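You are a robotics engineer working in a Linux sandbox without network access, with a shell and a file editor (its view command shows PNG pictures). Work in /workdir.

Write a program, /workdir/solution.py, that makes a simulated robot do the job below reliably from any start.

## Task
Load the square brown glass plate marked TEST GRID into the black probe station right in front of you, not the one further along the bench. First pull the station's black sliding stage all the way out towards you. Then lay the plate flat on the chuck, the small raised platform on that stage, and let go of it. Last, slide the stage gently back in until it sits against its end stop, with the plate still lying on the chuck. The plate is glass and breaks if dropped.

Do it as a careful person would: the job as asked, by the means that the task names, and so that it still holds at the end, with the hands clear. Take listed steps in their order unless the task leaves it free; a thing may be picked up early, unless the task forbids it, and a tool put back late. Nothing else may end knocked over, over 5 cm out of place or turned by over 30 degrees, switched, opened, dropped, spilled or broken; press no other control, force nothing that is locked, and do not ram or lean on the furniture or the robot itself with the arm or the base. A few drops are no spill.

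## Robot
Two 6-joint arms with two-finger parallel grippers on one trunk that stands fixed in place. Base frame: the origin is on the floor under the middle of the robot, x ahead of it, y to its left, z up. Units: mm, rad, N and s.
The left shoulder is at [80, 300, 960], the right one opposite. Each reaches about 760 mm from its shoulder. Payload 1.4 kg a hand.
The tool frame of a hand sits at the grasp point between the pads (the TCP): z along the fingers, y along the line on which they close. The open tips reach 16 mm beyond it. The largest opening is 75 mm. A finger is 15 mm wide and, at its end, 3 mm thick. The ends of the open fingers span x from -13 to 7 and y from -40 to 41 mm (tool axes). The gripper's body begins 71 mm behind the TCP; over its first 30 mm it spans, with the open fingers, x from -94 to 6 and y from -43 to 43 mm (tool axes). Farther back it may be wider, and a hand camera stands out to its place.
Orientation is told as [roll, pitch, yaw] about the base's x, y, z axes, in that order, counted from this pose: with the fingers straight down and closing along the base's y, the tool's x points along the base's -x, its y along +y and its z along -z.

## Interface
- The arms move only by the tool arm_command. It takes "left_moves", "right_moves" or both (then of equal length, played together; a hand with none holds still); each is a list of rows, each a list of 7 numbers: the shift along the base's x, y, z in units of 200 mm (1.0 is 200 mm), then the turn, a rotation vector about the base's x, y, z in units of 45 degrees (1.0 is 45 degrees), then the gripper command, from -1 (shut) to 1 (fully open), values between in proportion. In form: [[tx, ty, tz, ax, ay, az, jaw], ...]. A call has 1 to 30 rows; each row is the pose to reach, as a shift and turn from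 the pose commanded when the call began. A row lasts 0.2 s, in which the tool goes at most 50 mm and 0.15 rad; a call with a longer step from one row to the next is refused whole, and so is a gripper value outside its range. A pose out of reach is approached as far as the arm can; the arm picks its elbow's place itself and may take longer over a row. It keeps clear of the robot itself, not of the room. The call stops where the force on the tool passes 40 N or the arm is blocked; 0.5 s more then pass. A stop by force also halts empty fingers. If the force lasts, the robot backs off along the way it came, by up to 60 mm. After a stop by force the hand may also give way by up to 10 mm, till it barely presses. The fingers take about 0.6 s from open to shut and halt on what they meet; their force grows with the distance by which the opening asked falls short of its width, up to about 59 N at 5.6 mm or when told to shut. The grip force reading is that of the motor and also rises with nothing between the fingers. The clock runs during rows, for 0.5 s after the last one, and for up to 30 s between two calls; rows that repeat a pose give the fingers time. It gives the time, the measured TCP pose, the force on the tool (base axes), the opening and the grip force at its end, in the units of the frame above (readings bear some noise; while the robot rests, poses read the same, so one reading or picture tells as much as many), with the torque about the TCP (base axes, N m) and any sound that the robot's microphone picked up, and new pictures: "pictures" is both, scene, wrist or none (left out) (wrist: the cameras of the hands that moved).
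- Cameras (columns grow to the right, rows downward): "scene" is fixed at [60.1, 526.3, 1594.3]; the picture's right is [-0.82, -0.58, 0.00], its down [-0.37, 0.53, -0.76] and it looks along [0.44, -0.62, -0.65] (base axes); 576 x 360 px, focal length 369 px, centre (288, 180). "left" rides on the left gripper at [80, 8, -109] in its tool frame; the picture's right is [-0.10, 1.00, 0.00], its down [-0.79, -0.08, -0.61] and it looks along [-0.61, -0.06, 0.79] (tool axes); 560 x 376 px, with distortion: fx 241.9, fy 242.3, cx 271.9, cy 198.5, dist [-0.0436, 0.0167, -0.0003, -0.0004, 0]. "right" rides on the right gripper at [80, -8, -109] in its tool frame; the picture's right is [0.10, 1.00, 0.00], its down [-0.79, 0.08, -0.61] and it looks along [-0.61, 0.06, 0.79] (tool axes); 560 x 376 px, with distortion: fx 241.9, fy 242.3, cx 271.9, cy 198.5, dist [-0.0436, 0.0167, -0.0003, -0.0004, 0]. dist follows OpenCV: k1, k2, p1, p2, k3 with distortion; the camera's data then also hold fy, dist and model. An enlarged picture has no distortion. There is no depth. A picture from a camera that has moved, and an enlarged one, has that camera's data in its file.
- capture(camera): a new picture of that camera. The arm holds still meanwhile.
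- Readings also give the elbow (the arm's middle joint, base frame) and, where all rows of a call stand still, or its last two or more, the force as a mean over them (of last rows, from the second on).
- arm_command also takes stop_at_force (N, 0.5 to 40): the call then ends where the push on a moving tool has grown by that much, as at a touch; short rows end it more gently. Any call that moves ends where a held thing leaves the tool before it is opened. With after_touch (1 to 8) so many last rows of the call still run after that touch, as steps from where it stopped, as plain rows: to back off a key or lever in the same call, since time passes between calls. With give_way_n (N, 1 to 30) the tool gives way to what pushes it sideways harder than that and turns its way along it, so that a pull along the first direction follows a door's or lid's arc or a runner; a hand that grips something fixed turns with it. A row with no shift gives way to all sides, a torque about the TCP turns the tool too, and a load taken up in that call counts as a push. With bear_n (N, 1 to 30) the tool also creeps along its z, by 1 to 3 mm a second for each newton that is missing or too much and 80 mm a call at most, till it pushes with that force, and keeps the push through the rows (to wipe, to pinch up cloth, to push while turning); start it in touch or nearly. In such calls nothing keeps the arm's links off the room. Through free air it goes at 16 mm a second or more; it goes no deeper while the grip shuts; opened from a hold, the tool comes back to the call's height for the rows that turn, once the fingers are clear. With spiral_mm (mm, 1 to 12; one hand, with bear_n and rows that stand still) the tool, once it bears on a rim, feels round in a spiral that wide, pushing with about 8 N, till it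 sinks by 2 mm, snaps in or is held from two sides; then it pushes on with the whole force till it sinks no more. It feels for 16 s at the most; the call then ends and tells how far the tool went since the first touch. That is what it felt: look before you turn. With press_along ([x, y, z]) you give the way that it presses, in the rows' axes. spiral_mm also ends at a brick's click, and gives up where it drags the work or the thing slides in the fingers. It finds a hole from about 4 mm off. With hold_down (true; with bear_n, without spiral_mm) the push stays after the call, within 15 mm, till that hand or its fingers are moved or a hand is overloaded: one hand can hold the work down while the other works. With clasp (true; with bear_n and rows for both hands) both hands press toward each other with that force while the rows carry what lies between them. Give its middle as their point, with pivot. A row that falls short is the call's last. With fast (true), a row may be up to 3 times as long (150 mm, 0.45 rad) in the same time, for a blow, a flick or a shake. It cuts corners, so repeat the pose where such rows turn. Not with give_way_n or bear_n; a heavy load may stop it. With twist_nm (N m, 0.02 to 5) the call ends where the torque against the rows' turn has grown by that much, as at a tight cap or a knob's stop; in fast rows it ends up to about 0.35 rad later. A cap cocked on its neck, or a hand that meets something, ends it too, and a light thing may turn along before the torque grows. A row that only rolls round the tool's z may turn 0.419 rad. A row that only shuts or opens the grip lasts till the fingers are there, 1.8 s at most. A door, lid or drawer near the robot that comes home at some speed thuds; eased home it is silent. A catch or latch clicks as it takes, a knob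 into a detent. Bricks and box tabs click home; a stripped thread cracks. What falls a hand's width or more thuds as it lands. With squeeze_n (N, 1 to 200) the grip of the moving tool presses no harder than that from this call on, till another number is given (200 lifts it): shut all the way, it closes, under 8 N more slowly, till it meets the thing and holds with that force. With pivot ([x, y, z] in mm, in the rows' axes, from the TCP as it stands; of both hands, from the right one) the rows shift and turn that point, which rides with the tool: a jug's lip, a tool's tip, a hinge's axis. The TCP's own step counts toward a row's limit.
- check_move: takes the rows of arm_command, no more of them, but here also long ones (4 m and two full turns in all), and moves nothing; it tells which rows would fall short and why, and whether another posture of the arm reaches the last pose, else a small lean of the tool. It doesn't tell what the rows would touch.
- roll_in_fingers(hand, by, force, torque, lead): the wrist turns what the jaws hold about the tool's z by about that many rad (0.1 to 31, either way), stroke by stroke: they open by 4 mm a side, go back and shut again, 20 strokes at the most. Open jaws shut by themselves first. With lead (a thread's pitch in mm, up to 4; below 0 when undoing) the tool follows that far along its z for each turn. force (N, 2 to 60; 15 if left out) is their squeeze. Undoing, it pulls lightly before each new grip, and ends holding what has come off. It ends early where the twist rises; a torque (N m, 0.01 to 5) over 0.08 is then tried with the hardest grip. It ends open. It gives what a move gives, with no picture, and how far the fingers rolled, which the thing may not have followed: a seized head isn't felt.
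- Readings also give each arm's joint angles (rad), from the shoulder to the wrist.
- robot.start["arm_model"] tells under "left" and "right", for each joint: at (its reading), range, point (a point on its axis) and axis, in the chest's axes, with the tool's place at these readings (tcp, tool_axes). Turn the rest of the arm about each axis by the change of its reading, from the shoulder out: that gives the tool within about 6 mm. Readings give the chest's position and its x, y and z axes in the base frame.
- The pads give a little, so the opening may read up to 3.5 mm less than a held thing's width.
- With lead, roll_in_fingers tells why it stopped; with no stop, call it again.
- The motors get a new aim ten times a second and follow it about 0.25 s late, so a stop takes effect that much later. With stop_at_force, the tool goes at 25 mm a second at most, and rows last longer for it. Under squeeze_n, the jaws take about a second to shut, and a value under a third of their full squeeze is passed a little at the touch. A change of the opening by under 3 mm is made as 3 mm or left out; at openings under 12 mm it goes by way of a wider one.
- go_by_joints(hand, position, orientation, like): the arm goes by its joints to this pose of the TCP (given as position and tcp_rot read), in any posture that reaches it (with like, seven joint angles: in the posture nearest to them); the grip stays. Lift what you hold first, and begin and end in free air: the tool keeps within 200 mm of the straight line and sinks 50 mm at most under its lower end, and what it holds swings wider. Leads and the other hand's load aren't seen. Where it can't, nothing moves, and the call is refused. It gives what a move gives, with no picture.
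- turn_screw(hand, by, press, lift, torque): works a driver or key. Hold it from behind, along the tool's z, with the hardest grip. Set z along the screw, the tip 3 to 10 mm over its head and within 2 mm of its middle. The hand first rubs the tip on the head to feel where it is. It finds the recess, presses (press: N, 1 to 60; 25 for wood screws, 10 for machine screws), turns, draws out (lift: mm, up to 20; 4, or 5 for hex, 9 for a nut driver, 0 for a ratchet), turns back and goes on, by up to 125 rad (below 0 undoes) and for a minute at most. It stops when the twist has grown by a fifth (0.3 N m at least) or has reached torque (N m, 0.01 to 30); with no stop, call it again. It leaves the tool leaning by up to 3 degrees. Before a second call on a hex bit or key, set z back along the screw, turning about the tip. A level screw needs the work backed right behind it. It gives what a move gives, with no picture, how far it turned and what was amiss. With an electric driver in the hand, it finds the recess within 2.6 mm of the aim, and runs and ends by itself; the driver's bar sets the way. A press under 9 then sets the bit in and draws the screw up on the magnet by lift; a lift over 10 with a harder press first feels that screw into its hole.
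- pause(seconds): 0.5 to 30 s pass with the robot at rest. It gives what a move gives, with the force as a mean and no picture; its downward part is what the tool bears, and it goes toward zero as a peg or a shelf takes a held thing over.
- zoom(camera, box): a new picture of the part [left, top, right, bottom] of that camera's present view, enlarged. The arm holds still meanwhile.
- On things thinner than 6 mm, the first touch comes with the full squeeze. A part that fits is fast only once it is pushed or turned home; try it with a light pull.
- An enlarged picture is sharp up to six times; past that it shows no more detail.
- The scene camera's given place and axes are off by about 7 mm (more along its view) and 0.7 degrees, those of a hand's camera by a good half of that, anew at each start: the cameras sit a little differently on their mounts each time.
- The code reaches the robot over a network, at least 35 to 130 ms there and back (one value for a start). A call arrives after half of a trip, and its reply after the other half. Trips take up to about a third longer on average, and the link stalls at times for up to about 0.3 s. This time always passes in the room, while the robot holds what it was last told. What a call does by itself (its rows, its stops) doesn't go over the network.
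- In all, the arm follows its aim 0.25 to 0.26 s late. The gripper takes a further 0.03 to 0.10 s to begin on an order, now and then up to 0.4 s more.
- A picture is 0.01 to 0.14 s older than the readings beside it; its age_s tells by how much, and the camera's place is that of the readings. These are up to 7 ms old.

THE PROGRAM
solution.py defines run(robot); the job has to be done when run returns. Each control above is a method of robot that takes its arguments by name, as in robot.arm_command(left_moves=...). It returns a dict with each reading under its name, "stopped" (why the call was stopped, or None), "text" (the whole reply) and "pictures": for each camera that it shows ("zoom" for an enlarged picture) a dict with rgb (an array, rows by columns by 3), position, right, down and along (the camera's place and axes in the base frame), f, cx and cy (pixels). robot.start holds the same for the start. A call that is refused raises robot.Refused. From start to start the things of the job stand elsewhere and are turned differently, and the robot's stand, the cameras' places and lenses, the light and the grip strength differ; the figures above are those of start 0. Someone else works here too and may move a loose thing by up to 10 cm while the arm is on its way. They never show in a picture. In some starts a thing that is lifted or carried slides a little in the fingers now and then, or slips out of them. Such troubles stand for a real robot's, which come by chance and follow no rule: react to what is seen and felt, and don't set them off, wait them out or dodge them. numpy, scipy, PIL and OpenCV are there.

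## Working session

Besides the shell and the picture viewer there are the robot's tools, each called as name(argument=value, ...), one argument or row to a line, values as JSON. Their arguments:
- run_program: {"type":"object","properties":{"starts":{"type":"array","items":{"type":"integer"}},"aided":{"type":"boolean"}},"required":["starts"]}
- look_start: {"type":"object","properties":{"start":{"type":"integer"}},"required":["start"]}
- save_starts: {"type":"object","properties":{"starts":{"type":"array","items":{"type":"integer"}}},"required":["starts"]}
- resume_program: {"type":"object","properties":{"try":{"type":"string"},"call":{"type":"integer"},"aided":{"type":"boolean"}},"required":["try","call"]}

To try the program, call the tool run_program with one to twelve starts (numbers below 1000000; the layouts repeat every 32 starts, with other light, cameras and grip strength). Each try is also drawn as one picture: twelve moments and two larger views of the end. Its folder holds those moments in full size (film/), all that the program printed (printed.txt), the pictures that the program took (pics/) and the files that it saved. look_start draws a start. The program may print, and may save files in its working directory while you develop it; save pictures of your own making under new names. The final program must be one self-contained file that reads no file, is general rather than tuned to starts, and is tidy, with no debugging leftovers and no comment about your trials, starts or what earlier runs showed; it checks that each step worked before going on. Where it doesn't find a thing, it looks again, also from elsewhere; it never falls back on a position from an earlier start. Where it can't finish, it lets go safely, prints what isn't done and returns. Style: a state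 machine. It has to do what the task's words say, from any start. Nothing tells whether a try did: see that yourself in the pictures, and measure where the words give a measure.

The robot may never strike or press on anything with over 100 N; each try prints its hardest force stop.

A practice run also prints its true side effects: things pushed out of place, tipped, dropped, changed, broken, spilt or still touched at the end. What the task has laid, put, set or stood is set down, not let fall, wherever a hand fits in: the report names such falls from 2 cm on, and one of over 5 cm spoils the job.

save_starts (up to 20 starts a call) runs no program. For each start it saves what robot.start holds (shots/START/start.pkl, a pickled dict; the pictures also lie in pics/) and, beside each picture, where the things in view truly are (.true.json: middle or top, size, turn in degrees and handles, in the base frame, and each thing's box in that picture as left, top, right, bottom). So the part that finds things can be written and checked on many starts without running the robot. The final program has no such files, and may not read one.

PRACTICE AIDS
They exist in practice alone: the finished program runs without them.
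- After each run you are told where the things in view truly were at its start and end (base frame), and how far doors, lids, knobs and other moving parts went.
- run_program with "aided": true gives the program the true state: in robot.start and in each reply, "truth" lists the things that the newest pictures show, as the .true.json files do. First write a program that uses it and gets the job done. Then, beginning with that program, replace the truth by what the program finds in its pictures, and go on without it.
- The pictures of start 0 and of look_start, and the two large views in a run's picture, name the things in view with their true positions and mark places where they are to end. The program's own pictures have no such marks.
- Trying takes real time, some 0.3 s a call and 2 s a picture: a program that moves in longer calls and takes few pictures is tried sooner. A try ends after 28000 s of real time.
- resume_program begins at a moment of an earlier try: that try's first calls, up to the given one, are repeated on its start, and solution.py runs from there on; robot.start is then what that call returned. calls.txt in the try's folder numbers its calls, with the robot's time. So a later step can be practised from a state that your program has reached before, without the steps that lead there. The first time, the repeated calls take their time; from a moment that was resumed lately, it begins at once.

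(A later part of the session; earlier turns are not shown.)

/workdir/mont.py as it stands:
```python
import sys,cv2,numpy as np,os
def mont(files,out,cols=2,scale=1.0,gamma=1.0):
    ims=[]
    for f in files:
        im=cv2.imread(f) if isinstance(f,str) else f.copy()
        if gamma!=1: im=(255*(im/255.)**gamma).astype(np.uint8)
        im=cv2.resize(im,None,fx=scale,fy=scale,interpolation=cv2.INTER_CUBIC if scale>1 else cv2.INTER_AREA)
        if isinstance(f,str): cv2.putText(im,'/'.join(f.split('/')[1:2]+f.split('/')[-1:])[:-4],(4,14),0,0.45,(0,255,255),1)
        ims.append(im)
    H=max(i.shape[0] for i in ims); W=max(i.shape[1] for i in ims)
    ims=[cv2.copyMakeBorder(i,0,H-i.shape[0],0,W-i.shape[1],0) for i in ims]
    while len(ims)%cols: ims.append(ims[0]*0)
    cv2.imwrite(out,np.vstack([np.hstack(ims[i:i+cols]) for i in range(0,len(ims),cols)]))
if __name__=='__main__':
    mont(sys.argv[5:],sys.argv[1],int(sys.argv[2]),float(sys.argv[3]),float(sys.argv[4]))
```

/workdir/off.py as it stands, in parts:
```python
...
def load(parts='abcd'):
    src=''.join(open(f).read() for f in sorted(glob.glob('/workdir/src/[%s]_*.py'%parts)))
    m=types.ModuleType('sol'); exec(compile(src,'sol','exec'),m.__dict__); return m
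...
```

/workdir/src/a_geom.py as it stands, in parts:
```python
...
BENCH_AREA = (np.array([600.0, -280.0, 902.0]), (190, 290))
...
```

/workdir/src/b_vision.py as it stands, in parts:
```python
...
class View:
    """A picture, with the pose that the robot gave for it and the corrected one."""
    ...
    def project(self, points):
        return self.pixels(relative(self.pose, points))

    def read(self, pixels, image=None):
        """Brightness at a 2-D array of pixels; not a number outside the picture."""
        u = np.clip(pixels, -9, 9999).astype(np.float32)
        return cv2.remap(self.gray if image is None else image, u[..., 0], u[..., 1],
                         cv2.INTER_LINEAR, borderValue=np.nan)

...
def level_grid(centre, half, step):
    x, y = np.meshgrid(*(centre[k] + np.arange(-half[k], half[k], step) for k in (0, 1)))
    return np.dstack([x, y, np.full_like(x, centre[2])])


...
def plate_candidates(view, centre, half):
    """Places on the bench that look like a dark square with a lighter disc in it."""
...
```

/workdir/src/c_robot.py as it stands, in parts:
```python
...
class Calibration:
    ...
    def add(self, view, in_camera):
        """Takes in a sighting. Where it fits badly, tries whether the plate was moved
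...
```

```bash
cd /workdir; cat src/d_job.py; cat dbg.py; cat off.py; cat vw.py
```

```text
# ----------------------------------------------------------------- the job

class Job:
    """A state machine: each state is a method that returns the next one."""

    def __init__(self, robot):
        readings = dict(robot.start)
        self.left, self.right = Arm(robot, 'left', readings), Arm(robot, 'right', readings)
        self.scene = Camera(robot, 'scene', [6.0] * 3 + [0.01] * 3)
        self.calibration = Calibration([self.left, self.right, self.scene])
        self.plate = self.edge = self.station = self.chuck = self.held = None

    # Looking.

    def sight_plate(self, camera, near):
        """An enlarged picture of the place and the plate's pose in that camera, or None."""
        view = camera.zoom(circle(near, PLATE_REACH), 15)
        seen = plate_in_camera(view, near) if view else None
        return None if seen is None else (view, seen)

    def measure_plate(self, camera, near):
        sighting = self.sight_plate(camera, near)
        return sighting[0].pose @ sighting[1] if sighting else None

    def measure_chuck(self, camera, near):
        view = camera.zoom(circle(near, CHUCK_RADIUS), 20)
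        return chuck_pose(view, near) if view else None

    def spot_plate(self, camera, calibrate=False):
        """Looks for the plate on the bench, first where it last lay; tells whether it is seen."""
        def places():
            if self.plate is not None:
                yield self.plate[:3, 3]
            yield from plate_candidates(camera.capture(), *BENCH_AREA)

        for near in places():
            sighting = self.sight_plate(camera, near)
            if sighting:
                if calibrate:
                    self.calibration.add(*sighting)
                self.plate = levelled(sighting[0].pose @ sighting[1])
                return True
        return False

    def plate_place(self):
        return BENCH_AREA[0] if self.plate is None else self.plate[:3, 3]

    def find_plate_from(self, arm, viewpoints):
        if not any(arm.go_look(self.plate_place(), v) and self.spot_plate(arm) for v in viewpoints):
            raise Trouble('the plate is not to be seen on the bench')

    def measure_from(self, arm, viewpoints, measure, near):
        for viewpoint in viewpoints:
            found = measure(arm, near) if arm.go_look(near, viewpoint) else None
            if found is not None:
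                return found
        raise Trouble('the %s camera does not find what should be at the chuck' % arm.name)

    # Moves that several states share.

    def park_right(self):
        self.right.move(pose([330, -520, 1080], hand_axes(-20, 55, 0)))

    def park_left(self):
        self.left.move(pose([340, 200, 1130], hand_axes(-10, 25, 90)))

    def handle_grip(self, out):
        """The left hand's pose on the handle: as steep as its reach allows, to clear the switch boxes."""
        for slope in np.radians(np.arange(32, 17, -1)):
            axes = turn([0, slope, 0]) @ hand_axes(-12, 0, 90)
            grip = backed(self.station @ pose(HANDLE, axes), 4)
            if self.left.reaches(backed(grip, -7)):
                return shifted(grip, -out * self.station[:3, 0])
        raise Trouble('the handle is out of reach')

    def slide_stage(self, out, direction):
        """Takes the handle, `out` mm from home, and slides the stage out (-1) or in (1) to its stop."""
        left, grip, way = self.left, self.handle_grip(out), direction * self.station[:3, 0]
        remaining = out if direction > 0 else STAGE_TRAVEL - out
        left.opening = 45.0
        left.move(self.before_handle(grip))
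        left.move(backed(grip, 45), speed=110)
        left.settle(backed(grip, 45), within=2.5, lean=0.015)
        left.nudge(25 * grip[:3, 2])
        left.settle(backed(grip, 20), within=2.5, lean=0.015)
        left.nudge(20 * grip[:3, 2])
        left.settle(grip, within=2, lean=0.015)
        left.grip(0.0)
        if not 5 < left.reading('finger_gap') < 16:
            raise Trouble('the fingers missed the handle')
        start = left.pose[:3, 3]
        left.nudge(way * max(remaining - 12, 0), speed=45)
        ahead = remaining - (left.pose[:3, 3] - start) @ way
        gone = left.creep(way, 3.5, ahead - 6, ahead + 12)
        left.relax()
        left.grip(45.0)
        left.nudge(30 * (0.2 * UP - grip[:3, 2]))
        left.move(self.before_handle(pose(left.pose[:3, 3], grip[:3, :3])), speed=110)
        if gone is None:
            raise Trouble('the stage met no end stop')

    def before_handle(self, grip):
        """The pose on the line of approach that lies clear of the station."""
        depth = relative(self.station, grip[:3, 3])[0]
        return backed(grip, np.clip(depth + 340, 45, 170))

    def corner_grip(self):
        """The left hand's pose on the plate's near corner, or None while that is not on offer."""
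        yaw = diagonal_near(self.plate, yaw_of(self.edge[:3, 0]) + OFFER_HEADING)
        place = self.plate[:3, 3] - (PLATE_REACH - GRIP_DEPTH + TIP_LENGTH) * heading(yaw)
        grip = pose(place, hand_axes(np.degrees(yaw), 0, 90))
        fingers_clear = relative(self.edge, carry(grip, FINGERTIP))[0] < -10
        plate_clear = clearance(relative(self.station, plate_corners(self.plate)), [STATION_BASE]) > 10
        in_reach = min(self.left.room_at(backed(grip, by)) for by in (-5, 60)) > 0.12
        return grip if fingers_clear and plate_clear and in_reach else None

    def offer_misses(self):
        """The shift and the turn that would lay the plate's corner over the edge."""
        middle, yaw = self.plate[:3, 3], yaw_of(self.edge[:3, 0]) + OFFER_HEADING
        goal = carry(self.edge, [OFFER_DEPTH, np.clip(middle[1], *OFFER_SPAN) - self.edge[1, 3], 0])
        return flat((goal - middle)[:2]), yaw - diagonal_near(self.plate, yaw)

    def stroke(self, hand):
        """Poses that lead the plate to the edge with the fingertips on top, as far as that is safe.
        The plate turns only while it slides, so a short way with much turning takes a swerve."""
        shift, spin = self.offer_misses()
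        spin = spin if abs(spin) > TURN_LEEWAY else 0.0
        swerve = np.sqrt(max((SLIDE_PER_TURN * spin) ** 2 - shift @ shift, 0)) / 2 * -self.edge[:3, 1]
        middle, poses = self.plate[:3, 3], []
        tips = FINGERTIP + np.outer([1, -1], [0, PRESS_OPENING / 2, 0])
        if abs(relative(self.plate, carry(hand, tips))).max() > PLATE_SIDE / 2 - 5:
            return poses
        for part in np.linspace(0, 1, 9):
            place = middle + part * shift + (1 - abs(2 * part - 1)) * swerve
            T = level_pose(place, part * spin) @ pose(-middle) @ hand
            if not (relative(self.edge, carry(T, tips))[:, 0].min() > 14
                    and clearance(relative(self.station, carry(T, hand_outline(PRESS_OPENING))), STATION_PARTS) > 12
                    and self.right.reaches(backed(T, -14))):
                break
            poses.append(T)
        return poses

    def pressing_pose(self):
        """Where to set the fingertips down for the longest stroke."""
        ahead, spin = yaw_of(self.edge[:3, 0]), self.offer_misses()[1]
        best = []
        for beyond, dip, swing in product((6, -12, -30, -48), (52, 46), (0, 20, -20)):
            yaw = ahead - 0.6 * spin + np.radians(swing)
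            axes = hand_axes(np.degrees(yaw), dip, 0)
            touch = pose(self.plate[:3, 3] + beyond * heading(yaw) - axes @ FINGERTIP, axes)
            if self.right.reaches(shifted(touch, 50 * UP)):
                best = max(best, self.stroke(touch), key=len)
            if len(best) == 9:
                break
        if len(best) < 2:
            raise Trouble('the fingertips cannot get onto the plate')
        return best[0]

    def drag_plate(self):
        """With the fingertips pressed on the plate, strokes and looks in turn."""
        for _ in range(4):
            shift, spin = self.offer_misses()
            poses = self.stroke(self.right.pose)
            if len(poses) < 2 or np.linalg.norm(shift) < 4 and abs(spin) < TURN_LEEWAY:
                return
            moved = poses[-1] @ np.linalg.inv(poses[0]) @ self.plate
            self.right.follow(*poses[1:], speed=50, spin=0.3)
            now = self.measure_plate(self.right, moved[:3, 3])
            self.plate = levelled(moved if now is None else now)
            if now is None:
                return

    def placing_pose(self, above):
        """The left hand's pose that holds the plate level, this far above the chuck."""
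        tips = carry(np.linalg.inv(self.held), [0, 0, TIP_LENGTH])[:2]
        reach = np.linalg.norm(tips)
        aside = max(CHUCK_RADIUS + 4 - reach, 0) * tips / reach
        fingers = np.linalg.inv(self.held)[:3, 2]
        yaw = yaw_of(self.station[:3, 0]) + OFFER_HEADING - yaw_of(fingers)
        plate = level_pose(self.chuck[:3, 3] + (PLATE_THICK + above) * UP, yaw) @ pose(flat(aside))
        return plate @ np.linalg.inv(self.held)

    def check_hold(self, viewpoints=()):
        """Measures how the plate sits in the left hand, from where the right hand is or from elsewhere."""
        near = carry(self.left.pose @ self.held, np.zeros(3))
        plate = self.measure_plate(self.right, near)
        if plate is None:
            plate = self.measure_from(self.right, viewpoints, self.measure_plate, near)
        self.held = np.linalg.inv(self.left.pose) @ plate

    # States.

    def raise_hands(self):
        self.left.move(pose([330, 280, 1000], hand_axes(0, 70, 0)))
        self.right.move(pose([340, -300, 990], hand_axes(0, 80, 0)))
        return self.calibrate_right

    def calibrate_right(self):
        for viewpoint in RIGHT_ON_BENCH:
            if self.right.go_look(self.plate_place(), viewpoint):
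                self.spot_plate(self.right, calibrate=True)
        if self.calibration.count(self.right) < 2:
            raise Trouble('the right camera does not find the plate')
        self.park_right()
        self.spot_plate(self.scene, calibrate=True)
        return self.calibrate_left

    def calibrate_left(self):
        self.left.move(pose([380, 50, 1080], hand_axes(-30, 40, 0)))
        for viewpoint in LEFT_ON_BENCH:
            if self.left.go_look(self.plate_place(), viewpoint):
                self.spot_plate(self.left, calibrate=True)
        if self.calibration.count(self.left) < 2:
            raise Trouble('the left camera does not find the plate')
        return self.find_station

    def find_station(self):
        middle = np.r_[STATION_AREA[0], self.plate[2, 3] - PLATE_THICK + CHUCK_HEIGHT]
        for viewpoint in LEFT_ON_CHUCK:
            if self.left.go_look(middle, viewpoint):
                for near in chuck_candidates(self.left.capture(), middle, STATION_AREA[1]):
                    chuck = self.measure_chuck(self.left, near)
                    if chuck is not None and abs(chuck[2, 3] - middle[2]) < 15:
                        self.station = self.chuck = chuck
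                        return self.pull_stage
        raise Trouble('the chuck is not to be seen')

    def pull_stage(self):
        self.slide_stage(-relative(self.station, self.chuck[:3, 3])[0], -1)
        near = carry(self.station, [-STAGE_TRAVEL, 0, 0])
        self.chuck = self.measure_from(self.left, LEFT_ON_CHUCK, self.measure_chuck, near)
        if relative(self.station, self.chuck[:3, 3])[0] > 6 - STAGE_TRAVEL:
            raise Trouble('the stage is not all the way out')
        self.park_left()
        return self.find_edge

    def find_edge(self):
        for viewpoint in RIGHT_ON_BENCH:
            if self.right.go_look(self.plate_place(), viewpoint) and self.spot_plate(self.right):
                self.edge = bench_edge(self.right.capture(), self.plate[:3, 3] - PLATE_THICK * UP)
                if self.edge is not None:
                    return self.slide_plate
        raise Trouble('the edge of the bench is not to be seen')

    def slide_plate(self):
        right = self.right
        for _ in range(8):
            if self.corner_grip() is not None:
                return self.take_plate
            touch = self.pressing_pose()
            right.opening = PRESS_OPENING
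            right.move(shifted(touch, 50 * UP), shifted(touch, 22 * UP))
            right.settle(shifted(touch, 20 * UP), within=5)
            now = self.measure_plate(right, self.plate[:3, 3])
            if now is None or np.linalg.norm(difference(now, self.plate)[:2]) < 8:
                right.move(shifted(touch, -PRESS_DEPTH * UP), speed=30)
                self.drag_plate()
                right.relax()
                right.nudge(45 * UP)
            self.find_plate_from(right, RIGHT_ON_BENCH)
        raise Trouble('the plate does not come to lie with a corner over the edge')

    def take_plate(self):
        left, right = self.left, self.right
        self.find_plate_from(right, RIGHT_ON_GRIP)
        seen_by_right = self.plate
        self.find_plate_from(left, LEFT_ON_BENCH[::-1])
        grip = self.corner_grip()
        if grip is None:
            raise Trouble('the corner of the plate is not on offer')
        left.opening = 44.0
        left.move(shifted(backed(grip, 60), 50 * UP), backed(grip, 50))
        left.settle(backed(grip, 45), within=3, lean=0.01)
        now = self.measure_plate(right, seen_by_right[:3, 3])
        if now is None or np.linalg.norm(difference(now, seen_by_right)[:2]) > 3:
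            raise Trouble('the plate is no longer where it was')
        left.nudge(42 * grip[:3, 2])
        left.settle(shifted(grip, UP))
        left.grip(0.0)
        self.held = np.linalg.inv(left.pose) @ self.plate
        left.nudge(22 * UP, speed=30)
        self.check_hold(RIGHT_ON_GRIP)
        return self.lay_plate

    def lay_plate(self):
        left, right = self.left, self.right
        hover = self.placing_pose(14)
        waiting = shifted(hover, -185 * self.station[:3, 0])
        self.park_right()
        clear = shifted(left.pose, -45 * self.edge[:3, 0] + 15 * UP)
        left.move(clear, pose([*clear[:2, 3], waiting[2, 3] + 10], waiting[:3, :3]), shifted(waiting, 10 * UP), speed=110, spin=0.3)
        self.chuck = self.measure_from(right, RIGHT_ON_CHUCK, self.measure_chuck, self.chuck[:3, 3])
        self.check_hold(RIGHT_ON_CHUCK)
        left.move(self.placing_pose(26), speed=80, spin=0.3)
        for above in (14, 7):
            self.check_hold(RIGHT_ON_CHUCK)
            left.settle(self.placing_pose(above))
        self.check_hold(RIGHT_ON_CHUCK)
        gap = (left.pose @ self.held)[2, 3] - PLATE_THICK - self.chuck[2, 3]
        if left.creep(-UP, 2.0, gap - 3, gap + 6) is None:
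            raise Trouble('the plate does not come down on the chuck')
        self.check_hold(RIGHT_ON_CHUCK)
        left.nudge(4 * UP, speed=20)
        left.grip(10.0)
        left.grip(32.0)
        self.held = None
        left.nudge(-50 * left.pose[:3, 2], speed=40)
        left.move(backed(left.pose, 60))
        self.plate = self.measure_from(right, RIGHT_ON_CHUCK, self.measure_plate, self.chuck[:3, 3] + PLATE_THICK * UP)
        self.park_right()
        return self.push_stage

    def push_stage(self):
        self.slide_stage(STAGE_TRAVEL, 1)
        self.plate = self.measure_from(self.left, LEFT_ON_CHUCK, self.measure_plate, self.station[:3, 3] + PLATE_THICK * UP)
        self.park_left()
        return None

    def run(self):
        state = self.raise_hands
        while state:
            state = state()


def run(robot):
    Job(robot).run()


# ---- development aids
import pickle as _pk, traceback as _tb
np.set_printoptions(precision=1, suppress=True, linewidth=200)
VIEWS = []
def note(*a):
    with open('notes.txt', 'a') as f:
        print(*a, file=f)
def _p(T):
    return None if T is None else '%s yaw %.1f tilt %s' % (T[:3, 3], np.degrees(yaw_of(T[:3, 0])), np.degrees(T[:2, 2]))
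def _wrap(owner, name, after):
    f = getattr(owner, name) if not isinstance(owner, dict) else owner[name]
    def g(*a, **k):
        try:
            o = f(*a, **k)
        except Exception as e:
            note('  !', name, repr(e)[:200]); raise
        after(o, *a, **k); return o
    g.__name__ = name
    if isinstance(owner, dict): owner[name] = g
    else: setattr(owner, name, g)
def _keep(v):
    VIEWS.append(dict(rgb=v.rgb, pose=v.pose, focal=v.focal, centre=v.centre, radial=v.radial, name=v.source.name)); return len(VIEWS) - 1
def _played(o, A, aims, **k):
    d = difference(A.aim, A.read_pose())
    note('    .', A.name[0], len(aims), 't%.0f' % A.readings['time_s'], A.pose[:3, 3], 'lag', d[:3], np.degrees(d[3:]), 'F', A.reading('ft_force'), 'gap', A.reading('finger_gap'), A.reading('finger_force'), [k for k in A.readings if 'sound' in k or 'hear' in k] and {k: A.readings.pop(k) for k in list(A.readings) if 'sound' in k or 'hear' in k} or '')
_wrap(Arm, 'play', _played)
_wrap(Camera, 'capture', lambda o, c: note('  capture', c.name, 'v%d' % _keep(o)))
_wrap(Arm, 'go_look', lambda o, A, p, v: o or note('  unreachable', A.name, v))
_wrap(Arm, 'creep', lambda o, A, *a, **k: note('  creep', o, a[1:]))
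_G = globals()
_wrap(_G, 'plate_in_camera', lambda o, v, n: note('  plate', v.source.name, 'v%d' % _keep(v), _p(None if o is None else v.pose @ o), n if o is None else ''))
_wrap(_G, 'chuck_pose', lambda o, v, n: note('  chuck', v.source.name, 'v%d' % _keep(v), _p(o), n if o is None else ''))
_wrap(_G, 'bench_edge', lambda o, v, n: note('  edge', _p(o)))
_wrap(Calibration, 'add', lambda o, c, *a: note('  cal %.0f' % c.cost, c.places))
_wrap(Job, 'pressing_pose', lambda o, j: note('  press', o[:3, 3], 'yaw %.0f dip %.0f' % (np.degrees(yaw_of(o[:3, 2])), np.degrees(np.arcsin(-o[2, 2]))), j.offer_misses()[0], np.degrees(j.offer_misses()[1]).round(), len(j.stroke(o))))
_wrap(Job, 'check_hold', lambda o, j, *a: note('  held', j.held[:3, 3], 'normal', np.degrees(j.held[[0, 2], 2])))
_wrap(Job, 'handle_grip', lambda o, j, *a: note('  handle', o[:3, 3], 'dip %.0f' % np.degrees(np.arcsin(-o[2, 2]))))
for _n in [n for n in list(vars(Job))[list(vars(Job)).index('raise_hands'):] if not n.startswith('_') and n != 'run']:
    _wrap(Job, _n, lambda o, j, *a, _n=_n: note('== done', _n))
def run(robot):
    job = Job(robot)
    try:
        job.run()
    finally:
        for a in (job.left, job.right, job.scene): note('errors', a.name, a.errors[:3], np.degrees(a.errors[3:]))
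        _pk.dump(dict(views=VIEWS, sightings=[(v.source.name, v.joints, v.given, s) for v, s in job.calibration.sightings], start={k: v for k, v in robot.start.items()}), open('log.pkl', 'wb'))
import pickle, numpy as np, types, glob
ns={}
def load(parts='abcd'):
    src=''.join(open(f).read() for f in sorted(glob.glob('/workdir/src/[%s]_*.py'%parts)))
    m=types.ModuleType('sol'); exec(compile(src,'sol','exec'),m.__dict__); return m
class Fake:
    def __init__(s,n=0): s.start=pickle.load(open(f'/workdir/shots/{n}/start.pkl','rb'))
def arms(m,n=0):
    r=Fake(n); rd=dict(r.start); return m.Arm(r,'left',rd),m.Arm(r,'right',rd)
np.set_printoptions(precision=2,suppress=True,linewidth=200)
def asview(m,d):
    v=m.View.__new__(m.View)
    class Src:
        errors=None; name=d['name']
        def camera_pose(s,view,e): return d['pose']
    v.source=Src(); v.rgb=d['rgb']; v.gray=d['rgb'].astype(np.float32).mean(2); v.focal=d['focal']; v.centre=d['centre']; v.radial=d['radial']
    return v
def logviews(m,run): return [asview(m,d) for d in pickle.load(open(f'/workdir/runs/{run}/log.pkl','rb'))['views']]
import pickle,sys,cv2,numpy as np
from mont import mont
def views(run): return pickle.load(open(f'/workdir/runs/{run}/log.pkl','rb'))['views']
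if __name__=='__main__':
    V=views(sys.argv[1]); idx=[int(i) for i in sys.argv[5:]]
    ims=[]
    for i in idx:
        im=V[i]['rgb'][...,::-1].copy(); im=(255*(im/255.)**float(sys.argv[4])).astype(np.uint8); cv2.putText(im,str(i),(4,14),0,0.5,(0,255,255),1); ims.append(im)
    mont(ims,'v/m.png',int(sys.argv[2]),float(sys.argv[3]))
    print(len(V),[(i,v['name'],v['rgb'].shape[:2],int(v['focal'][0])) for i,v in enumerate(V)] if len(idx)==1 else '')
```

```bash
cd /workdir; ls runs; grep -v '^    \.' runs/012_start22/notes.txt | head -80; python3 vw.py 012_start22 4 0.7 0.7 0; cat tab.py; python3 tab.py
```

```text
002_start1
004_start0
005_start0
006_start0
006_start12
006_start13
007_start0
007_start4
008_start0
008_start4
009_start13
010_start13
011_start13
012_start22
012_start3
== done raise_hands
  capture right v0
  plate right v1 None [ 712.5 -410.   902. ]
  plate right v2 None [575. -60. 902.]
  plate right v3 None [ 677.5 -347.5  902. ]
  capture right v4
  plate right v5 None [ 715.  -392.5  902. ]
  plate right v6 None [ 560. -565.  902.]
  plate right v7 None [ 682.5 -330.   902. ]
  capture right v8
  plate right v9 [ 578.8 -259.2  888. ] yaw -76.3 tilt [ 3.  -1.8] 
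  cal 1 [0]
  plate right v10 None [ 585.6 -257.9  897.8]
  capture right v11
  plate right v12 None [ 662.5 -355.   902. ]
  plate right v13 None [520. -90. 902.]
  plate right v14 None [497.5  -2.5 902. ]
  plate right v15 [ 586.8 -281.   888.1] yaw -73.0 tilt [5.  5.8] 
  cal 11 [0, 0]
  plate scene v16 [ 580.1 -270.4  897.7] yaw -77.9 tilt [-0.3 -0.2] 
  cal 17 [0, 0, 0]
== done calibrate_right
  plate right v17 [ 597.4 -268.9  904.4] yaw -77.1 tilt [ 0.2 -0. ] 
  plate right v18 None [ 597.4 -268.9  904.4]
import json,glob,pickle,os
for s in sorted(int(x) for x in os.listdir('shots')):
    f=f'shots/{s}/pics/000_scene.true.json'
    if not os.path.exists(f): continue
    t={x['name']:x for x in json.load(open(f))['things']}
    d=pickle.load(open(f'shots/{s}/start.pkl','rb'))
    st=t.get('probe station 2 stage',{}); pm=t.get('photomask',{}); ch=t.get('probe station 2 chuck',{})
    sc=d['pictures']['scene']
    print(s,'stage',st.get('centre'),st.get('handles'),st.get('axis'),st.get('now'),st.get('shut_open'),'| pm',pm.get('centre'),pm.get('yaw'),pm.get('size'),'| ch',ch.get('top'),ch.get('yaw'),ch.get('size'))
    print('     cam',sc['position'],sc['along'],sc['f'],d['chest position'],d['right_position'], [k for k in t if 'tester' not in k and 'ohm' not in k and k not in('photomask','probe station 2 stage','probe station 2 chuck','probe station 2 ring light switch')])
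0 stage [759.0, 40.0, 1009.0] [[660.0, 50.0, 1002.0]] [-1.0, 0.0, 0.0] 0.0 [0.0, 190.0] | pm [523.0, -277.0, 901.0] 50.0 [127.0, 127.0, 2.0] | ch [760.0, 40.0, 1105.0] -90.0 [104.0, 104.0]
     cam [  60.1  526.3 1594.3] [ 0.44   -0.6239 -0.6459] 368.6 [-0.0, 0.0, 960.0] [397.8, -297.2, 884.4] ['lab stool']
1 stage [809.0, 40.0, 1009.0] [[710.0, 50.0, 1002.0]] [-1.0, 0.0, 0.0] 0.0 [0.0, 190.0] | pm [621.0, -271.0, 901.0] -92.0 [127.0, 127.0, 2.0] | ch [810.0, 40.0, 1105.0] -90.0 [104.0, 104.0]
     cam [ 316.6  527.7 1750.2] [ 0.2362 -0.5455 -0.8041] 383.8 [-0.1, 0.1, 959.9] [397.4, -300.7, 884.3] ['probe station 2 vacuum switch']
2 stage [809.0, 90.0, 1009.0] [[710.0, 100.0, 1002.0]] [-1.0, 0.0, 0.0] 0.0 [0.0, 190.0] | pm [565.0, -248.0, 901.0] 146.0 [127.0, 127.0, 2.0] | ch [810.0, 90.0, 1105.0] -90.0 [104.0, 104.0]
     cam [ 527.9  592.7 1749.4] [ 0.0327 -0.7102 -0.7033] 494.5 [0.1, 0.1, 959.9] [396.5, -300.0, 884.3] ['probe station 2 vacuum switch']
3 stage [759.0, 40.0, 1009.0] [[660.0, 50.0, 1002.0]] [-1.0, 0.0, 0.0] 0.0 [0.0, 190.0] | pm [553.0, -347.0, 901.0] -76.0 [127.0, 127.0, 2.0] | ch [760.0, 40.0, 1105.0] -90.0 [104.0, 104.0]
     cam [  50.1 -585.7 1665. ] [ 0.5013  0.5736 -0.6478] 402.3 [-0.1, -0.2, 959.9] [398.4, -297.5, 884.6] ['probe station 2 vacuum switch', 'lab stool']
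4 stage [809.0, 40.0, 1009.0] [[710.0, 50.0, 1002.0]] [-1.0, 0.0, 0.0] 0.0 [0.0, 190.0] | pm [625.0, -313.0, 901.0] 57.0 [127.0, 127.0, 2.0] | ch [810.0, 40.0, 1105.0] -90.0 [104.0, 104.0]
     cam [ 312.3  596.2 1689.1] [ 0.2828 -0.7364 -0.6146] 494.5 [-0.1, 0.0, 959.9] [396.5, -297.4, 884.2] ['probe station 2 vacuum switch', 'lab stool']
5 stage [809.0, -10.0, 1009.0] [[710.0, 0.0, 1002.0]] [-1.0, 0.0, 0.0] 0.0 [0.0, 190.0] | pm [558.0, -222.0, 901.0] 173.0 [127.0, 127.0, 2.0] | ch [810.0, -10.0, 1105.0] -90.0 [104.0, 104.0]
     cam [   3.4  898.  1696.6] [ 0.4045 -0.7364 -0.5424] 494.5 [-0.0, 0.2, 959.9] [397.8, -300.6, 884.3] ['lab stool']
6 stage [809.0, 40.0, 1009.0] [[710.0, 50.0, 1002.0]] [-1.0, 0.0, 0.0] 0.0 [0.0, 190.0] | pm [558.0, -126.0, 901.0] 75.0 [127.0, 127.0, 2.0] | ch [810.0, 40.0, 1105.0] -90.0 [104.0, 104.0]
     cam [ 130.8  544.  1620.8] [ 0.4186 -0.6071 -0.6754] 362.5 [0.0, 0.1, 960.1] [397.9, -299.6, 884.2] ['probe station 2 vacuum switch', 'lab stool']
7 stage [809.0, 40.0, 1009.0] [[710.0, 50.0, 1002.0]] [-1.0, 0.0, 0.0] 0.0 [0.0, 190.0] | pm [640.0, -337.0, 901.0] -74.0 [127.0, 127.0, 2.0] | ch [810.0, 40.0, 1105.0] -90.0 [104.0, 104.0]
     cam [ -81.   810.9 1739.6] [ 0.4878 -0.6532 -0.5792] 494.5 [0.1, -0.2, 959.9] [396.2, -299.4, 884.4] []
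8 stage [809.0, 40.0, 1009.0] [[710.0, 50.0, 1002.0]] [-1.0, 0.0, 0.0] 0.0 [0.0, 190.0] | pm [555.0, -326.0, 901.0] 6.0 [127.0, 127.0, 2.0] | ch [810.0, 40.0, 1105.0] -90.0 [104.0, 104.0]
     cam [ 123.4 -598.7 1664.5] [ 0.4418  0.6029 -0.6644] 378.3 [-0.1, -0.1, 960.1] [397.1, -299.0, 884.5] ['probe station 2 vacuum switch']
9 stage [759.0, 90.0, 1009.0] [[660.0, 100.0, 1002.0]] [-1.0, 0.0, 0.0] 0.0 [0.0, 190.0] | pm [568.0, -263.0, 901.0] -28.0 [127.0, 127.0, 2.0] | ch [760.0, 90.0, 1105.0] -90.0 [104.0, 104.0]
     cam [ 186.   500.6 1714.8] [ 0.3249 -0.535  -0.7799] 397.3 [-0.1, 0.0, 959.9] [398.1, -299.6, 885.5] ['probe station 2 vacuum switch', 'computer mouse', 'lab stool']
10 stage [809.0, -10.0, 1009.0] [[710.0, 0.0, 1002.0]] [-1.0, 0.0, 0.0] 0.0 [0.0, 190.0] | pm [600.0, -398.0, 901.0] -89.0 [127.0, 127.0, 2.0] | ch [810.0, -10.0, 1105.0] -90.0 [104.0, 104.0]
     cam [  -9.4 -602.6 1608.6] [ 0.6135  0.5346 -0.5812] 410.5 [0.0, 0.0, 959.9] [395.5, -298.4, 885.5] ['probe station 2 vacuum switch', 'lab stool']
12 stage [759.0, 40.0, 1009.0] [[660.0, 50.0, 1002.0]] [-1.0, 0.0, 0.0] 0.0 [0.0, 190.0] | pm [528.0, -283.0, 901.0] 21.0 [127.0, 127.0, 2.0] | ch [760.0, 40.0, 1105.0] -90.0 [104.0, 104.0]
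     cam [ 265.5  578.3 1684.5] [ 0.2394 -0.6167 -0.7499] 387.1 [-0.0, -0.0, 960.0] [397.0, -296.9, 884.5] ['probe station 2 vacuum switch', 'lab stool']
13 stage [759.0, 40.0, 1009.0] [[660.0, 50.0, 1002.0]] [-1.0, 0.0, 0.0] 0.0 [0.0, 190.0] | pm [582.0, -233.0, 901.0] 180.0 [127.0, 127.0, 2.0] | ch [760.0, 40.0, 1105.0] -90.0 [104.0, 104.0]
     cam [ 298.5  572.8 1699.6] [ 0.2063 -0.6065 -0.7678] 394.1 [0.1, 0.1, 960.1] [398.3, -297.9, 884.4] ['probe station 2 vacuum switch', 'lab stool']
14 stage [809.0, 40.0, 1009.0] [[710.0, 50.0, 1002.0]] [-1.0, 0.0, 0.0] 0.0 [0.0, 190.0] | pm [563.0, -319.0, 901.0] 34.0 [127.0, 127.0, 2.0] | ch [810.0, 40.0, 1105.0] -90.0 [104.0, 104.0]
     cam [ 154.7  600.4 1581.5] [ 0.3789 -0.674  -0.6341] 358.6 [0.0, 0.0, 960.1] [397.3, -300.2, 884.3] ['probe station 2 vacuum switch']
15 stage [759.0, 40.0, 1009.0] [[660.0, 50.0, 1002.0]] [-1.0, 0.0, 0.0] 0.0 [0.0, 190.0] | pm [517.0, -308.0, 901.0] 106.0 [127.0, 127.0, 2.0] | ch [760.0, 40.0, 1105.0] -90.0 [104.0, 104.0]
     cam [  84.2  506.9 1641.8] [ 0.4001 -0.5948 -0.6972] 375.7 [-0.0, -0.2, 959.9] [396.7, -297.4, 884.8] ['probe station 2 vacuum switch', 'lab stool']
16 stage [759.0, -10.0, 1009.0] [[660.0, 0.0, 1002.0]] [-1.0, 0.0, 0.0] 0.0 [0.0, 190.0] | pm [543.0, -327.0, 901.0] 31.0 [127.0, 127.0, 2.0] | ch [760.0, -10.0, 1105.0] -90.0 [104.0, 104.0]
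     cam [-235.7 -719.8 1834.4] [ 0.6066  0.5089 -0.6108] 494.5 [0.0, -0.2, 960.1] [398.4, -301.6, 884.4] ['probe station 2 vacuum switch', 'lab stool']
18 stage [809.0, -10.0, 1009.0] [[710.0, 0.0, 1002.0]] [-1.0, 0.0, 0.0] 0.0 [0.0, 190.0] | pm [624.0, -358.0, 901.0] 89.0 [127.0, 127.0, 2.0] | ch [810.0, -10.0, 1105.0] -90.0 [104.0, 104.0]
     cam [ 168.  -446.1 1834.6] [ 0.4077  0.3903 -0.8255] 424.2 [0.1, 0.1, 960.0] [396.0, -302.4, 884.3] ['probe station 2 vacuum switch', 'lab stool']
19 stage [759.0, -10.0, 1009.0] [[660.0, 0.0, 1002.0]] [-1.0, 0.0, 0.0] 0.0 [0.0, 190.0] | pm [522.0, -338.0, 901.0] -31.0 [127.0, 127.0, 2.0] | ch [760.0, -10.0, 1105.0] -90.0 [104.0, 104.0]
     cam [ 276.8  457.3 1800.9] [ 0.2044 -0.504  -0.8391] 376.1 [-0.0, -0.0, 959.9] [397.3, -302.9, 884.9] ['probe station 2 vacuum switch', 'lab stool']
20 stage [759.0, 90.0, 1009.0] [[660.0, 100.0, 1002.0]] [-1.0, 0.0, 0.0] 0.0 [0.0, 190.0] | pm [517.0, -317.0, 901.0] -27.0 [127.0, 127.0, 2.0] | ch [760.0, 90.0, 1105.0] -90.0 [104.0, 104.0]
     cam [ 269.7  504.5 1756.4] [ 0.2585 -0.5286 -0.8086] 385.6 [0.0, -0.1, 960.0] [303.2, -299.8, 884.3] ['probe station 2 vacuum switch']
21 stage [759.0, 90.0, 1009.0] [[660.0, 100.0, 1002.0]] [-1.0, 0.0, 0.0] 0.0 [0.0, 190.0] | pm [524.0, -294.0, 901.0] -35.0 [127.0, 127.0, 2.0] | ch [760.0, 90.0, 1105.0] -90.0 [104.0, 104.0]
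     cam [  14.9  495.2 1576.1] [ 0.5018 -0.5963 -0.6266] 381.1 [-0.1, 0.0, 960.1] [397.0, -300.4, 884.2] ['probe station 2 vacuum switch', 'computer mouse', 'lab stool']
22 stage [759.0, 90.0, 1009.0] [[660.0, 100.0, 1002.0]] [-1.0, 0.0, 0.0] 0.0 [0.0, 190.0] | pm [579.0, -275.0, 901.0] -78.0 [127.0, 127.0, 2.0] | ch [760.0, 90.0, 1105.0] -90.0 [104.0, 104.0]
     cam [ 238.3  825.6 1928.9] [ 0.22   -0.6436 -0.733 ] 494.5 [-0.0, 0.1, 960.0] [397.5, -300.7, 887.3] ['computer mouse']
23 stage [759.0, 90.0, 1009.0] [[660.0, 100.0, 1002.0]] [-1.0, 0.0, 0.0] 0.0 [0.0, 190.0] | pm [551.0, -208.0, 901.0] -59.0 [127.0, 127.0, 2.0] | ch [760.0, 90.0, 1105.0] -90.0 [104.0, 104.0]
     cam [ 218.7  707.  2035.4] [ 0.2188 -0.5332 -0.8172] 494.5 [-0.0, -0.0, 959.8] [396.5, -302.5, 884.5] ['probe station 2 vacuum switch', 'computer mouse']
24 stage [759.0, -10.0, 1009.0] [[660.0, 0.0, 1002.0]] [-1.0, 0.0, 0.0] 0.0 [0.0, 190.0] | pm [555.0, -385.0, 901.0] 20.0 [127.0, 127.0, 2.0] | ch [760.0, -10.0, 1105.0] -90.0 [104.0, 104.0]
     cam [ 460.8  467.3 1842.8] [ 0.0318 -0.6586 -0.7519] 494.5 [-0.0, 0.0, 959.9] [395.6, -300.1, 884.3] ['probe station 2 vacuum switch', 'lab stool']
25 stage [759.0, 40.0, 1009.0] [[660.0, 50.0, 1002.0]] [-1.0, 0.0, 0.0] 0.0 [0.0, 190.0] | pm [563.0, -311.0, 901.0] 75.0 [127.0, 127.0, 2.0] | ch [760.0, 40.0, 1105.0] -90.0 [104.0, 104.0]
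     cam [ 190.7  355.3 1829.4] [ 0.3437 -0.4832 -0.8052] 494.5 [-0.2, 0.1, 960.1] [399.2, -297.7, 884.8] ['probe station 2 vacuum switch', 'lab stool']
26 stage [809.0, 40.0, 1009.0] [[710.0, 50.0, 1002.0]] [-1.0, 0.0, 0.0] 0.0 [0.0, 190.0] | pm [623.0, -300.0, 901.0] 27.0 [127.0, 127.0, 2.0] | ch [810.0, 40.0, 1105.0] -90.0 [104.0, 104.0]
     cam [ 115.   509.8 1649.7] [ 0.4276 -0.5696 -0.7019] 368.8 [-0.0, 0.2, 959.9] [397.7, -303.1, 883.7] ['probe station 2 vacuum switch']
27 stage [759.0, 40.0, 1009.0] [[660.0, 50.0, 1002.0]] [-1.0, 0.0, 0.0] 0.0 [0.0, 190.0] | pm [549.0, -315.0, 901.0] -151.0 [127.0, 127.0, 2.0] | ch [760.0, 40.0, 1105.0] -90.0 [104.0, 104.0]
     cam [ -32.4  817.5 1789.6] [ 0.4024 -0.6698 -0.624 ] 494.5 [-0.2, -0.1, 960.2] [397.7, -301.2, 885.1] ['lab stool']
28 stage [759.0, 40.0, 1009.0] [[660.0, 50.0, 1002.0]] [-1.0, 0.0, 0.0] 0.0 [0.0, 190.0] | pm [540.0, -327.0, 901.0] 139.0 [127.0, 127.0, 2.0] | ch [760.0, 40.0, 1105.0] -90.0 [104.0, 104.0]
     cam [ 316.9  625.4 1643.2] [ 0.1921 -0.6788 -0.7088] 382.1 [-0.0, -0.0, 960.1] [397.6, -300.5, 884.4] ['probe station 2 vacuum switch', 'lab stool']
29 stage [759.0, 40.0, 1009.0] [[660.0, 50.0, 1002.0]] [-1.0, 0.0, 0.0] 0.0 [0.0, 190.0] | pm [556.0, -319.0, 901.0] -101.0 [127.0, 127.0, 2.0] | ch [760.0, 40.0, 1105.0] -90.0 [104.0, 104.0]
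     cam [  75.9  765.  1927.5] [ 0.3184 -0.6083 -0.727 ] 494.5 [-0.0, -0.2, 960.0] [398.9, -297.4, 884.5] ['probe station 2 vacuum switch', 'lab stool']
30 stage [759.0, 40.0, 1009.0] [[660.0, 50.0, 1002.0]] [-1.0, 0.0, 0.0] 0.0 [0.0, 190.0] | pm [523.0, -353.0, 901.0] 28.0 [127.0, 127.0, 2.0] | ch [760.0, 40.0, 1105.0] -90.0 [104.0, 104.0]
     cam [  51.5 -824.6 1992. ] [ 0.3416  0.5974 -0.7256] 494.5 [-0.1, 0.1, 960.0] [396.0, -297.6, 884.4] ['probe station 2 vacuum switch', 'lab stool']
31 stage [759.0, 90.0, 1009.0] [[660.0, 100.0, 1002.0]] [-1.0, 0.0, 0.0] 0.0 [0.0, 190.0] | pm [565.0, -271.0, 901.0] 136.0 [127.0, 127.0, 2.0] | ch [760.0, 90.0, 1105.0] -90.0 [104.0, 104.0]
     cam [ 122.5  392.  1760. ] [ 0.4294 -0.501  -0.7514] 494.5 [0.0, 0.1, 960.0] [397.9, -300.0, 885.2] ['probe station 2 vacuum switch', 'computer mouse', 'lab stool']Traceback (most recent call last):
  File "/workdir/vw.py", line 5, in <module>
    V=views(sys.argv[1]); idx=[int(i) for i in sys.argv[5:]]
  File "/workdir/vw.py", line 3, in views
    def views(run): return pickle.load(open(f'/workdir/runs/{run}/log.pkl','rb'))['views']
                                       ~~~~^^^^^^^^^^^^^^^^^^^^^^^^^^^^^^^^^^^^^
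FileNotFoundError: [Errno 2] No such file or directory: '/workdir/runs/012_start22/log.pkl'
```

```bash
cd /workdir; ls runs/012_start22 runs/012_start22/pics; cat mont.py; cat runs/012_start22/pics/*003*json | head -50
```

```text
runs/012_start22:
calls.txt
film
film.png
notes.txt
pics
printed.txt
solution.py

runs/012_start22/pics:
000_left.json
000_left.png
000_right.json
000_right.png
000_scene.json
000_scene.png
004_right.json
004_right.png
005_zoom.json
005_zoom.png
006_zoom.json
006_zoom.png
008_zoom.json
008_zoom.png
010_right.json
010_right.png
011_zoom.json
011_zoom.png
012_zoom.json
012_zoom.png
013_zoom.json
013_zoom.png
016_right.json
016_right.png
017_zoom.json
017_zoom.png
019_zoom.json
019_zoom.png
020_right.json
020_right.png
021_zoom.json
021_zoom.png
022_zoom.json
022_zoom.png
023_zoom.json
023_zoom.png
026_zoom.json
026_zoom.png
028_zoom.json
028_zoom.png
031_zoom.json
031_zoom.png
036_zoom.json
036_zoom.png
import sys,cv2,numpy as np,os
def mont(files,out,cols=2,scale=1.0,gamma=1.0):
    ims=[]
    for f in files:
        im=cv2.imread(f) if isinstance(f,str) else f.copy()
        if gamma!=1: im=(255*(im/255.)**gamma).astype(np.uint8)
        im=cv2.resize(im,None,fx=scale,fy=scale,interpolation=cv2.INTER_CUBIC if scale>1 else cv2.INTER_AREA)
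        if isinstance(f,str): cv2.putText(im,'/'.join(f.split('/')[1:2]+f.split('/')[-1:])[:-4],(4,14),0,0.45,(0,255,255),1)
        ims.append(im)
    H=max(i.shape[0] for i in ims); W=max(i.shape[1] for i in ims)
    ims=[cv2.copyMakeBorder(i,0,H-i.shape[0],0,W-i.shape[1],0) for i in ims]
    while len(ims)%cols: ims.append(ims[0]*0)
    cv2.imwrite(out,np.vstack([np.hstack(ims[i:i+cols]) for i in range(0,len(ims),cols)]))
if __name__=='__main__':
    mont(sys.argv[5:],sys.argv[1],int(sys.argv[2]),float(sys.argv[3]),float(sys.argv[4]))cat: 'runs/012_start22/pics/*003*json': No such file or directory
```

```bash
cd /workdir; P=runs/012_start22/pics; python3 mont.py v/m.png 3 0.8 0.8 $P/004_right.png $P/010_right.png $P/016_right.png $P/020_right.png $P/017_zoom.png $P/019_zoom.png $P/023_zoom.png $P/031_zoom.png $P/036_zoom.png; cat $P/019_zoom.json; cat runs/012_start22/calls.txt | cut -c1-150
```

```text
{"position": [239.5, -327.9, 999.6], "right": [-0.3017, 0.8882, -0.3464], "down": [-0.1782, 0.3044, 0.9357], "along": [0.9365, 0.3441, 0.0665], "f": 930.3, "cx": 316.7, "cy": 629.3, "age_s": 0.085}1 1.4 s arm_command
2 2.9 s arm_command
3 4.7 s arm_command
4 4.8 s capture
5 5.0 s zoom
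6 5.2 s zoom
7 5.5 s zoom
8 8.5 s arm_command
9 8.6 s capture
10 8.8 s zoom
11 9.0 s zoom
12 9.2 s zoom
13 12.1 s arm_command
14 12.2 s capture
15 12.4 s zoom
16 14.5 s arm_command
17 14.7 s zoom
18 14.8 s capture
19 15.0 s zoom
20 15.2 s zoom
21 15.6 s zoom
22 17.8 s arm_command
23 17.9 s zoom
24 21.0 s arm_command
25 21.1 s zoom
26 23.4 s arm_command
27 23.5 s zoom
28 25.8 s arm_command
29 26.8 s arm_command
30 28.9 s arm_command
31 29.0 s zoom
32 30.8 s arm_command
```

View /workdir/v/m.png

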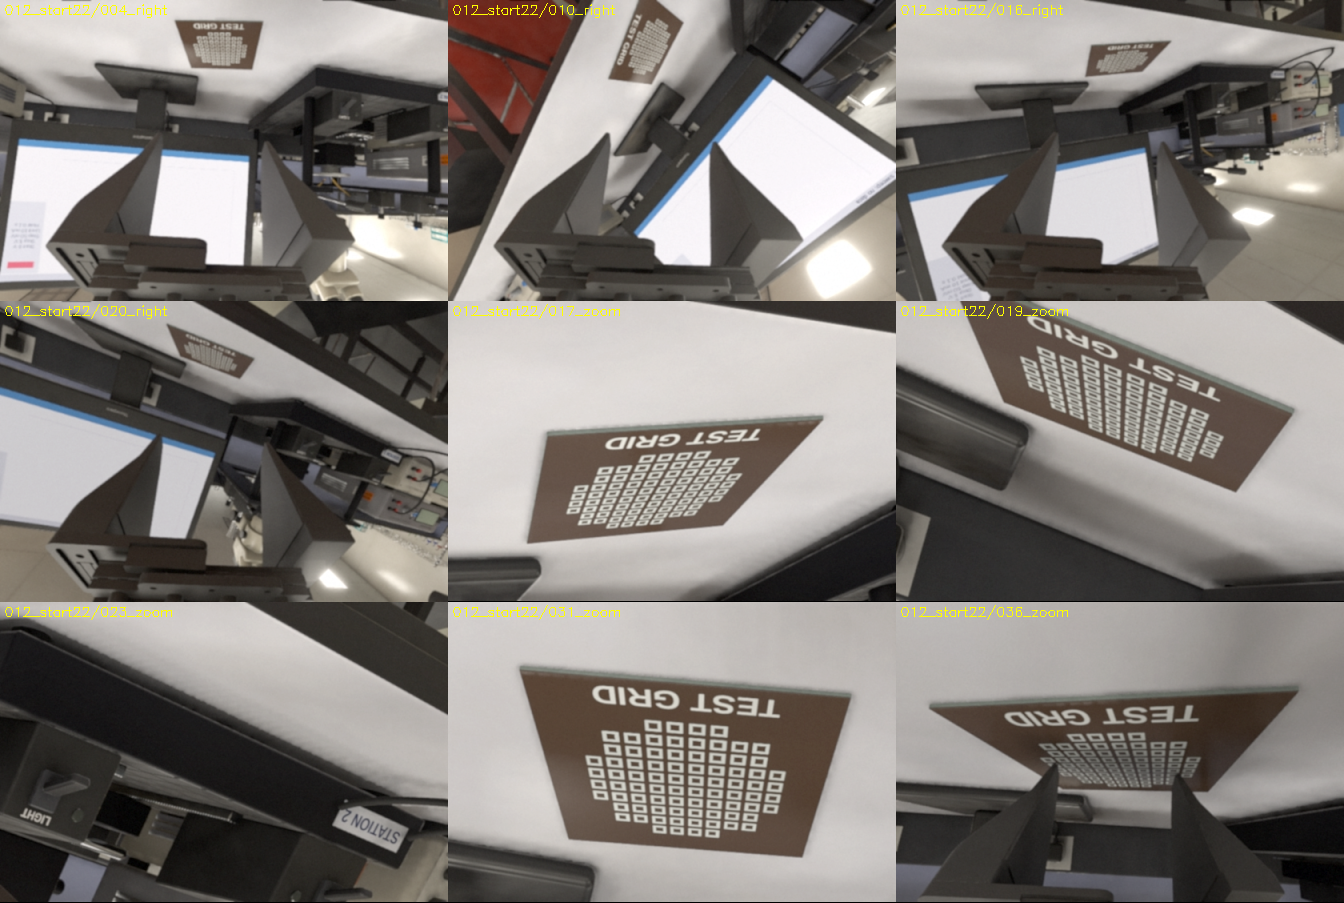

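```bash
cd /workdir; cat >> off.py <<'EOF'
import json, cv2
def picview(m,f):
    j=json.load(open(f[:-4]+'.json')); j['rgb']=cv2.imread(f)[...,::-1].copy()
    class Src:
        errors=None; name=f
        def joints(s): return None
        def camera_pose(s,view,e): return view.given
    return m.View(j,Src())
EOF
cat runs/012_start22/pics/004_right.json; echo; cat > t16.py <<'EOF'
from off import *; from mont import mont
m=load()
ims=[]
for n in ('004','010','016','020'):
    v=picview(m,f'runs/012_start22/pics/{n}_right.png')
    g=m.level_grid(m.BENCH_AREA[0],np.add(m.BENCH_AREA[1],100),1.25)
    px=v.project(g)
    im=np.dstack([np.nan_to_num(v.read(px,v.rgb[...,k].astype(np.float32))) for k in (2,1,0)]).astype(np.uint8)
    ims.append(im); print(m.plate_candidates(v,*m.BENCH_AREA))
mont(ims,'v/m.png',4,0.7)
EOF
python3 t16.py
```

```text
{"position": [269.4, -324.8, 1113.7], "right": [-0.1979, 0.978, -0.0659], "down": [0.1492, 0.0965, 0.9841], "along": [0.9688, 0.1849, -0.165], "f": 241.9, "cx": 271.9, "cy": 198.5, "fy": 242.3, "dist": [-0.0436, 0.0167, -0.0003, -0.0004, 0], "model": "radial", "age_s": 0.089}
[array([ 712.5, -410. ,  902. ]), array([575., -60., 902.]), array([ 677.5, -347.5,  902. ])]
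[array([ 715. , -392.5,  902. ]), array([ 560., -565.,  902.]), array([ 682.5, -330. ,  902. ])]
[array([ 540. , -277.5,  902. ]), array([ 740., -385.,  902.]), array([797.5, -37.5, 902. ])]
[array([ 517.5, -110. ,  902. ]), array([ 610., -380.,  902.]), array([502.5,  -5. , 902. ])]
```

View /workdir/v/m.png

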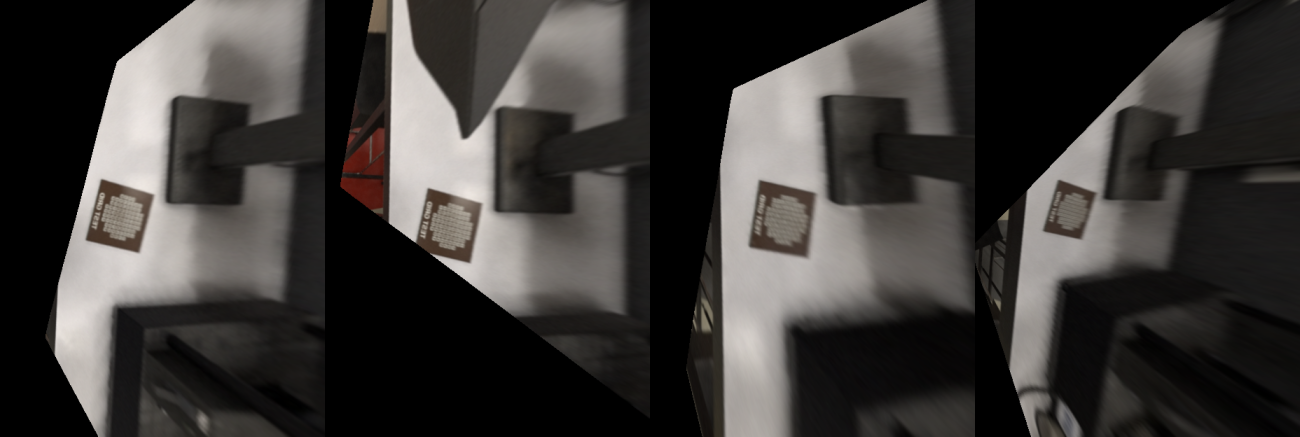

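```bash
cd /workdir; cat > t17.py <<'EOF'
from off import *; from mont import mont
import os
m=load()
ims=[]
for s in sorted(int(x) for x in os.listdir('shots')):
    f=f'shots/{s}/pics/000_scene.png'
    if not os.path.exists(f[:-4]+'.true.json'): continue
    v=picview(m,f)
    g=m.level_grid(m.BENCH_AREA[0],np.add(m.BENCH_AREA[1],30),2.5)
    px=v.project(g)
    im=np.dstack([np.nan_to_num(v.read(px,v.rgb[...,k].astype(np.float32))) for k in (2,1,0)]).astype(np.uint8)
    cv2.putText(im,str(s),(4,14),0,0.5,(0,255,255),1)
    ims.append(im)
mont(ims,'v/m.png',8,1.0)
EOF
python3 t17.py; ls runs/*/pics/*_right.png runs/*/pics/*_left.png | wc -l
```

```text
168
```

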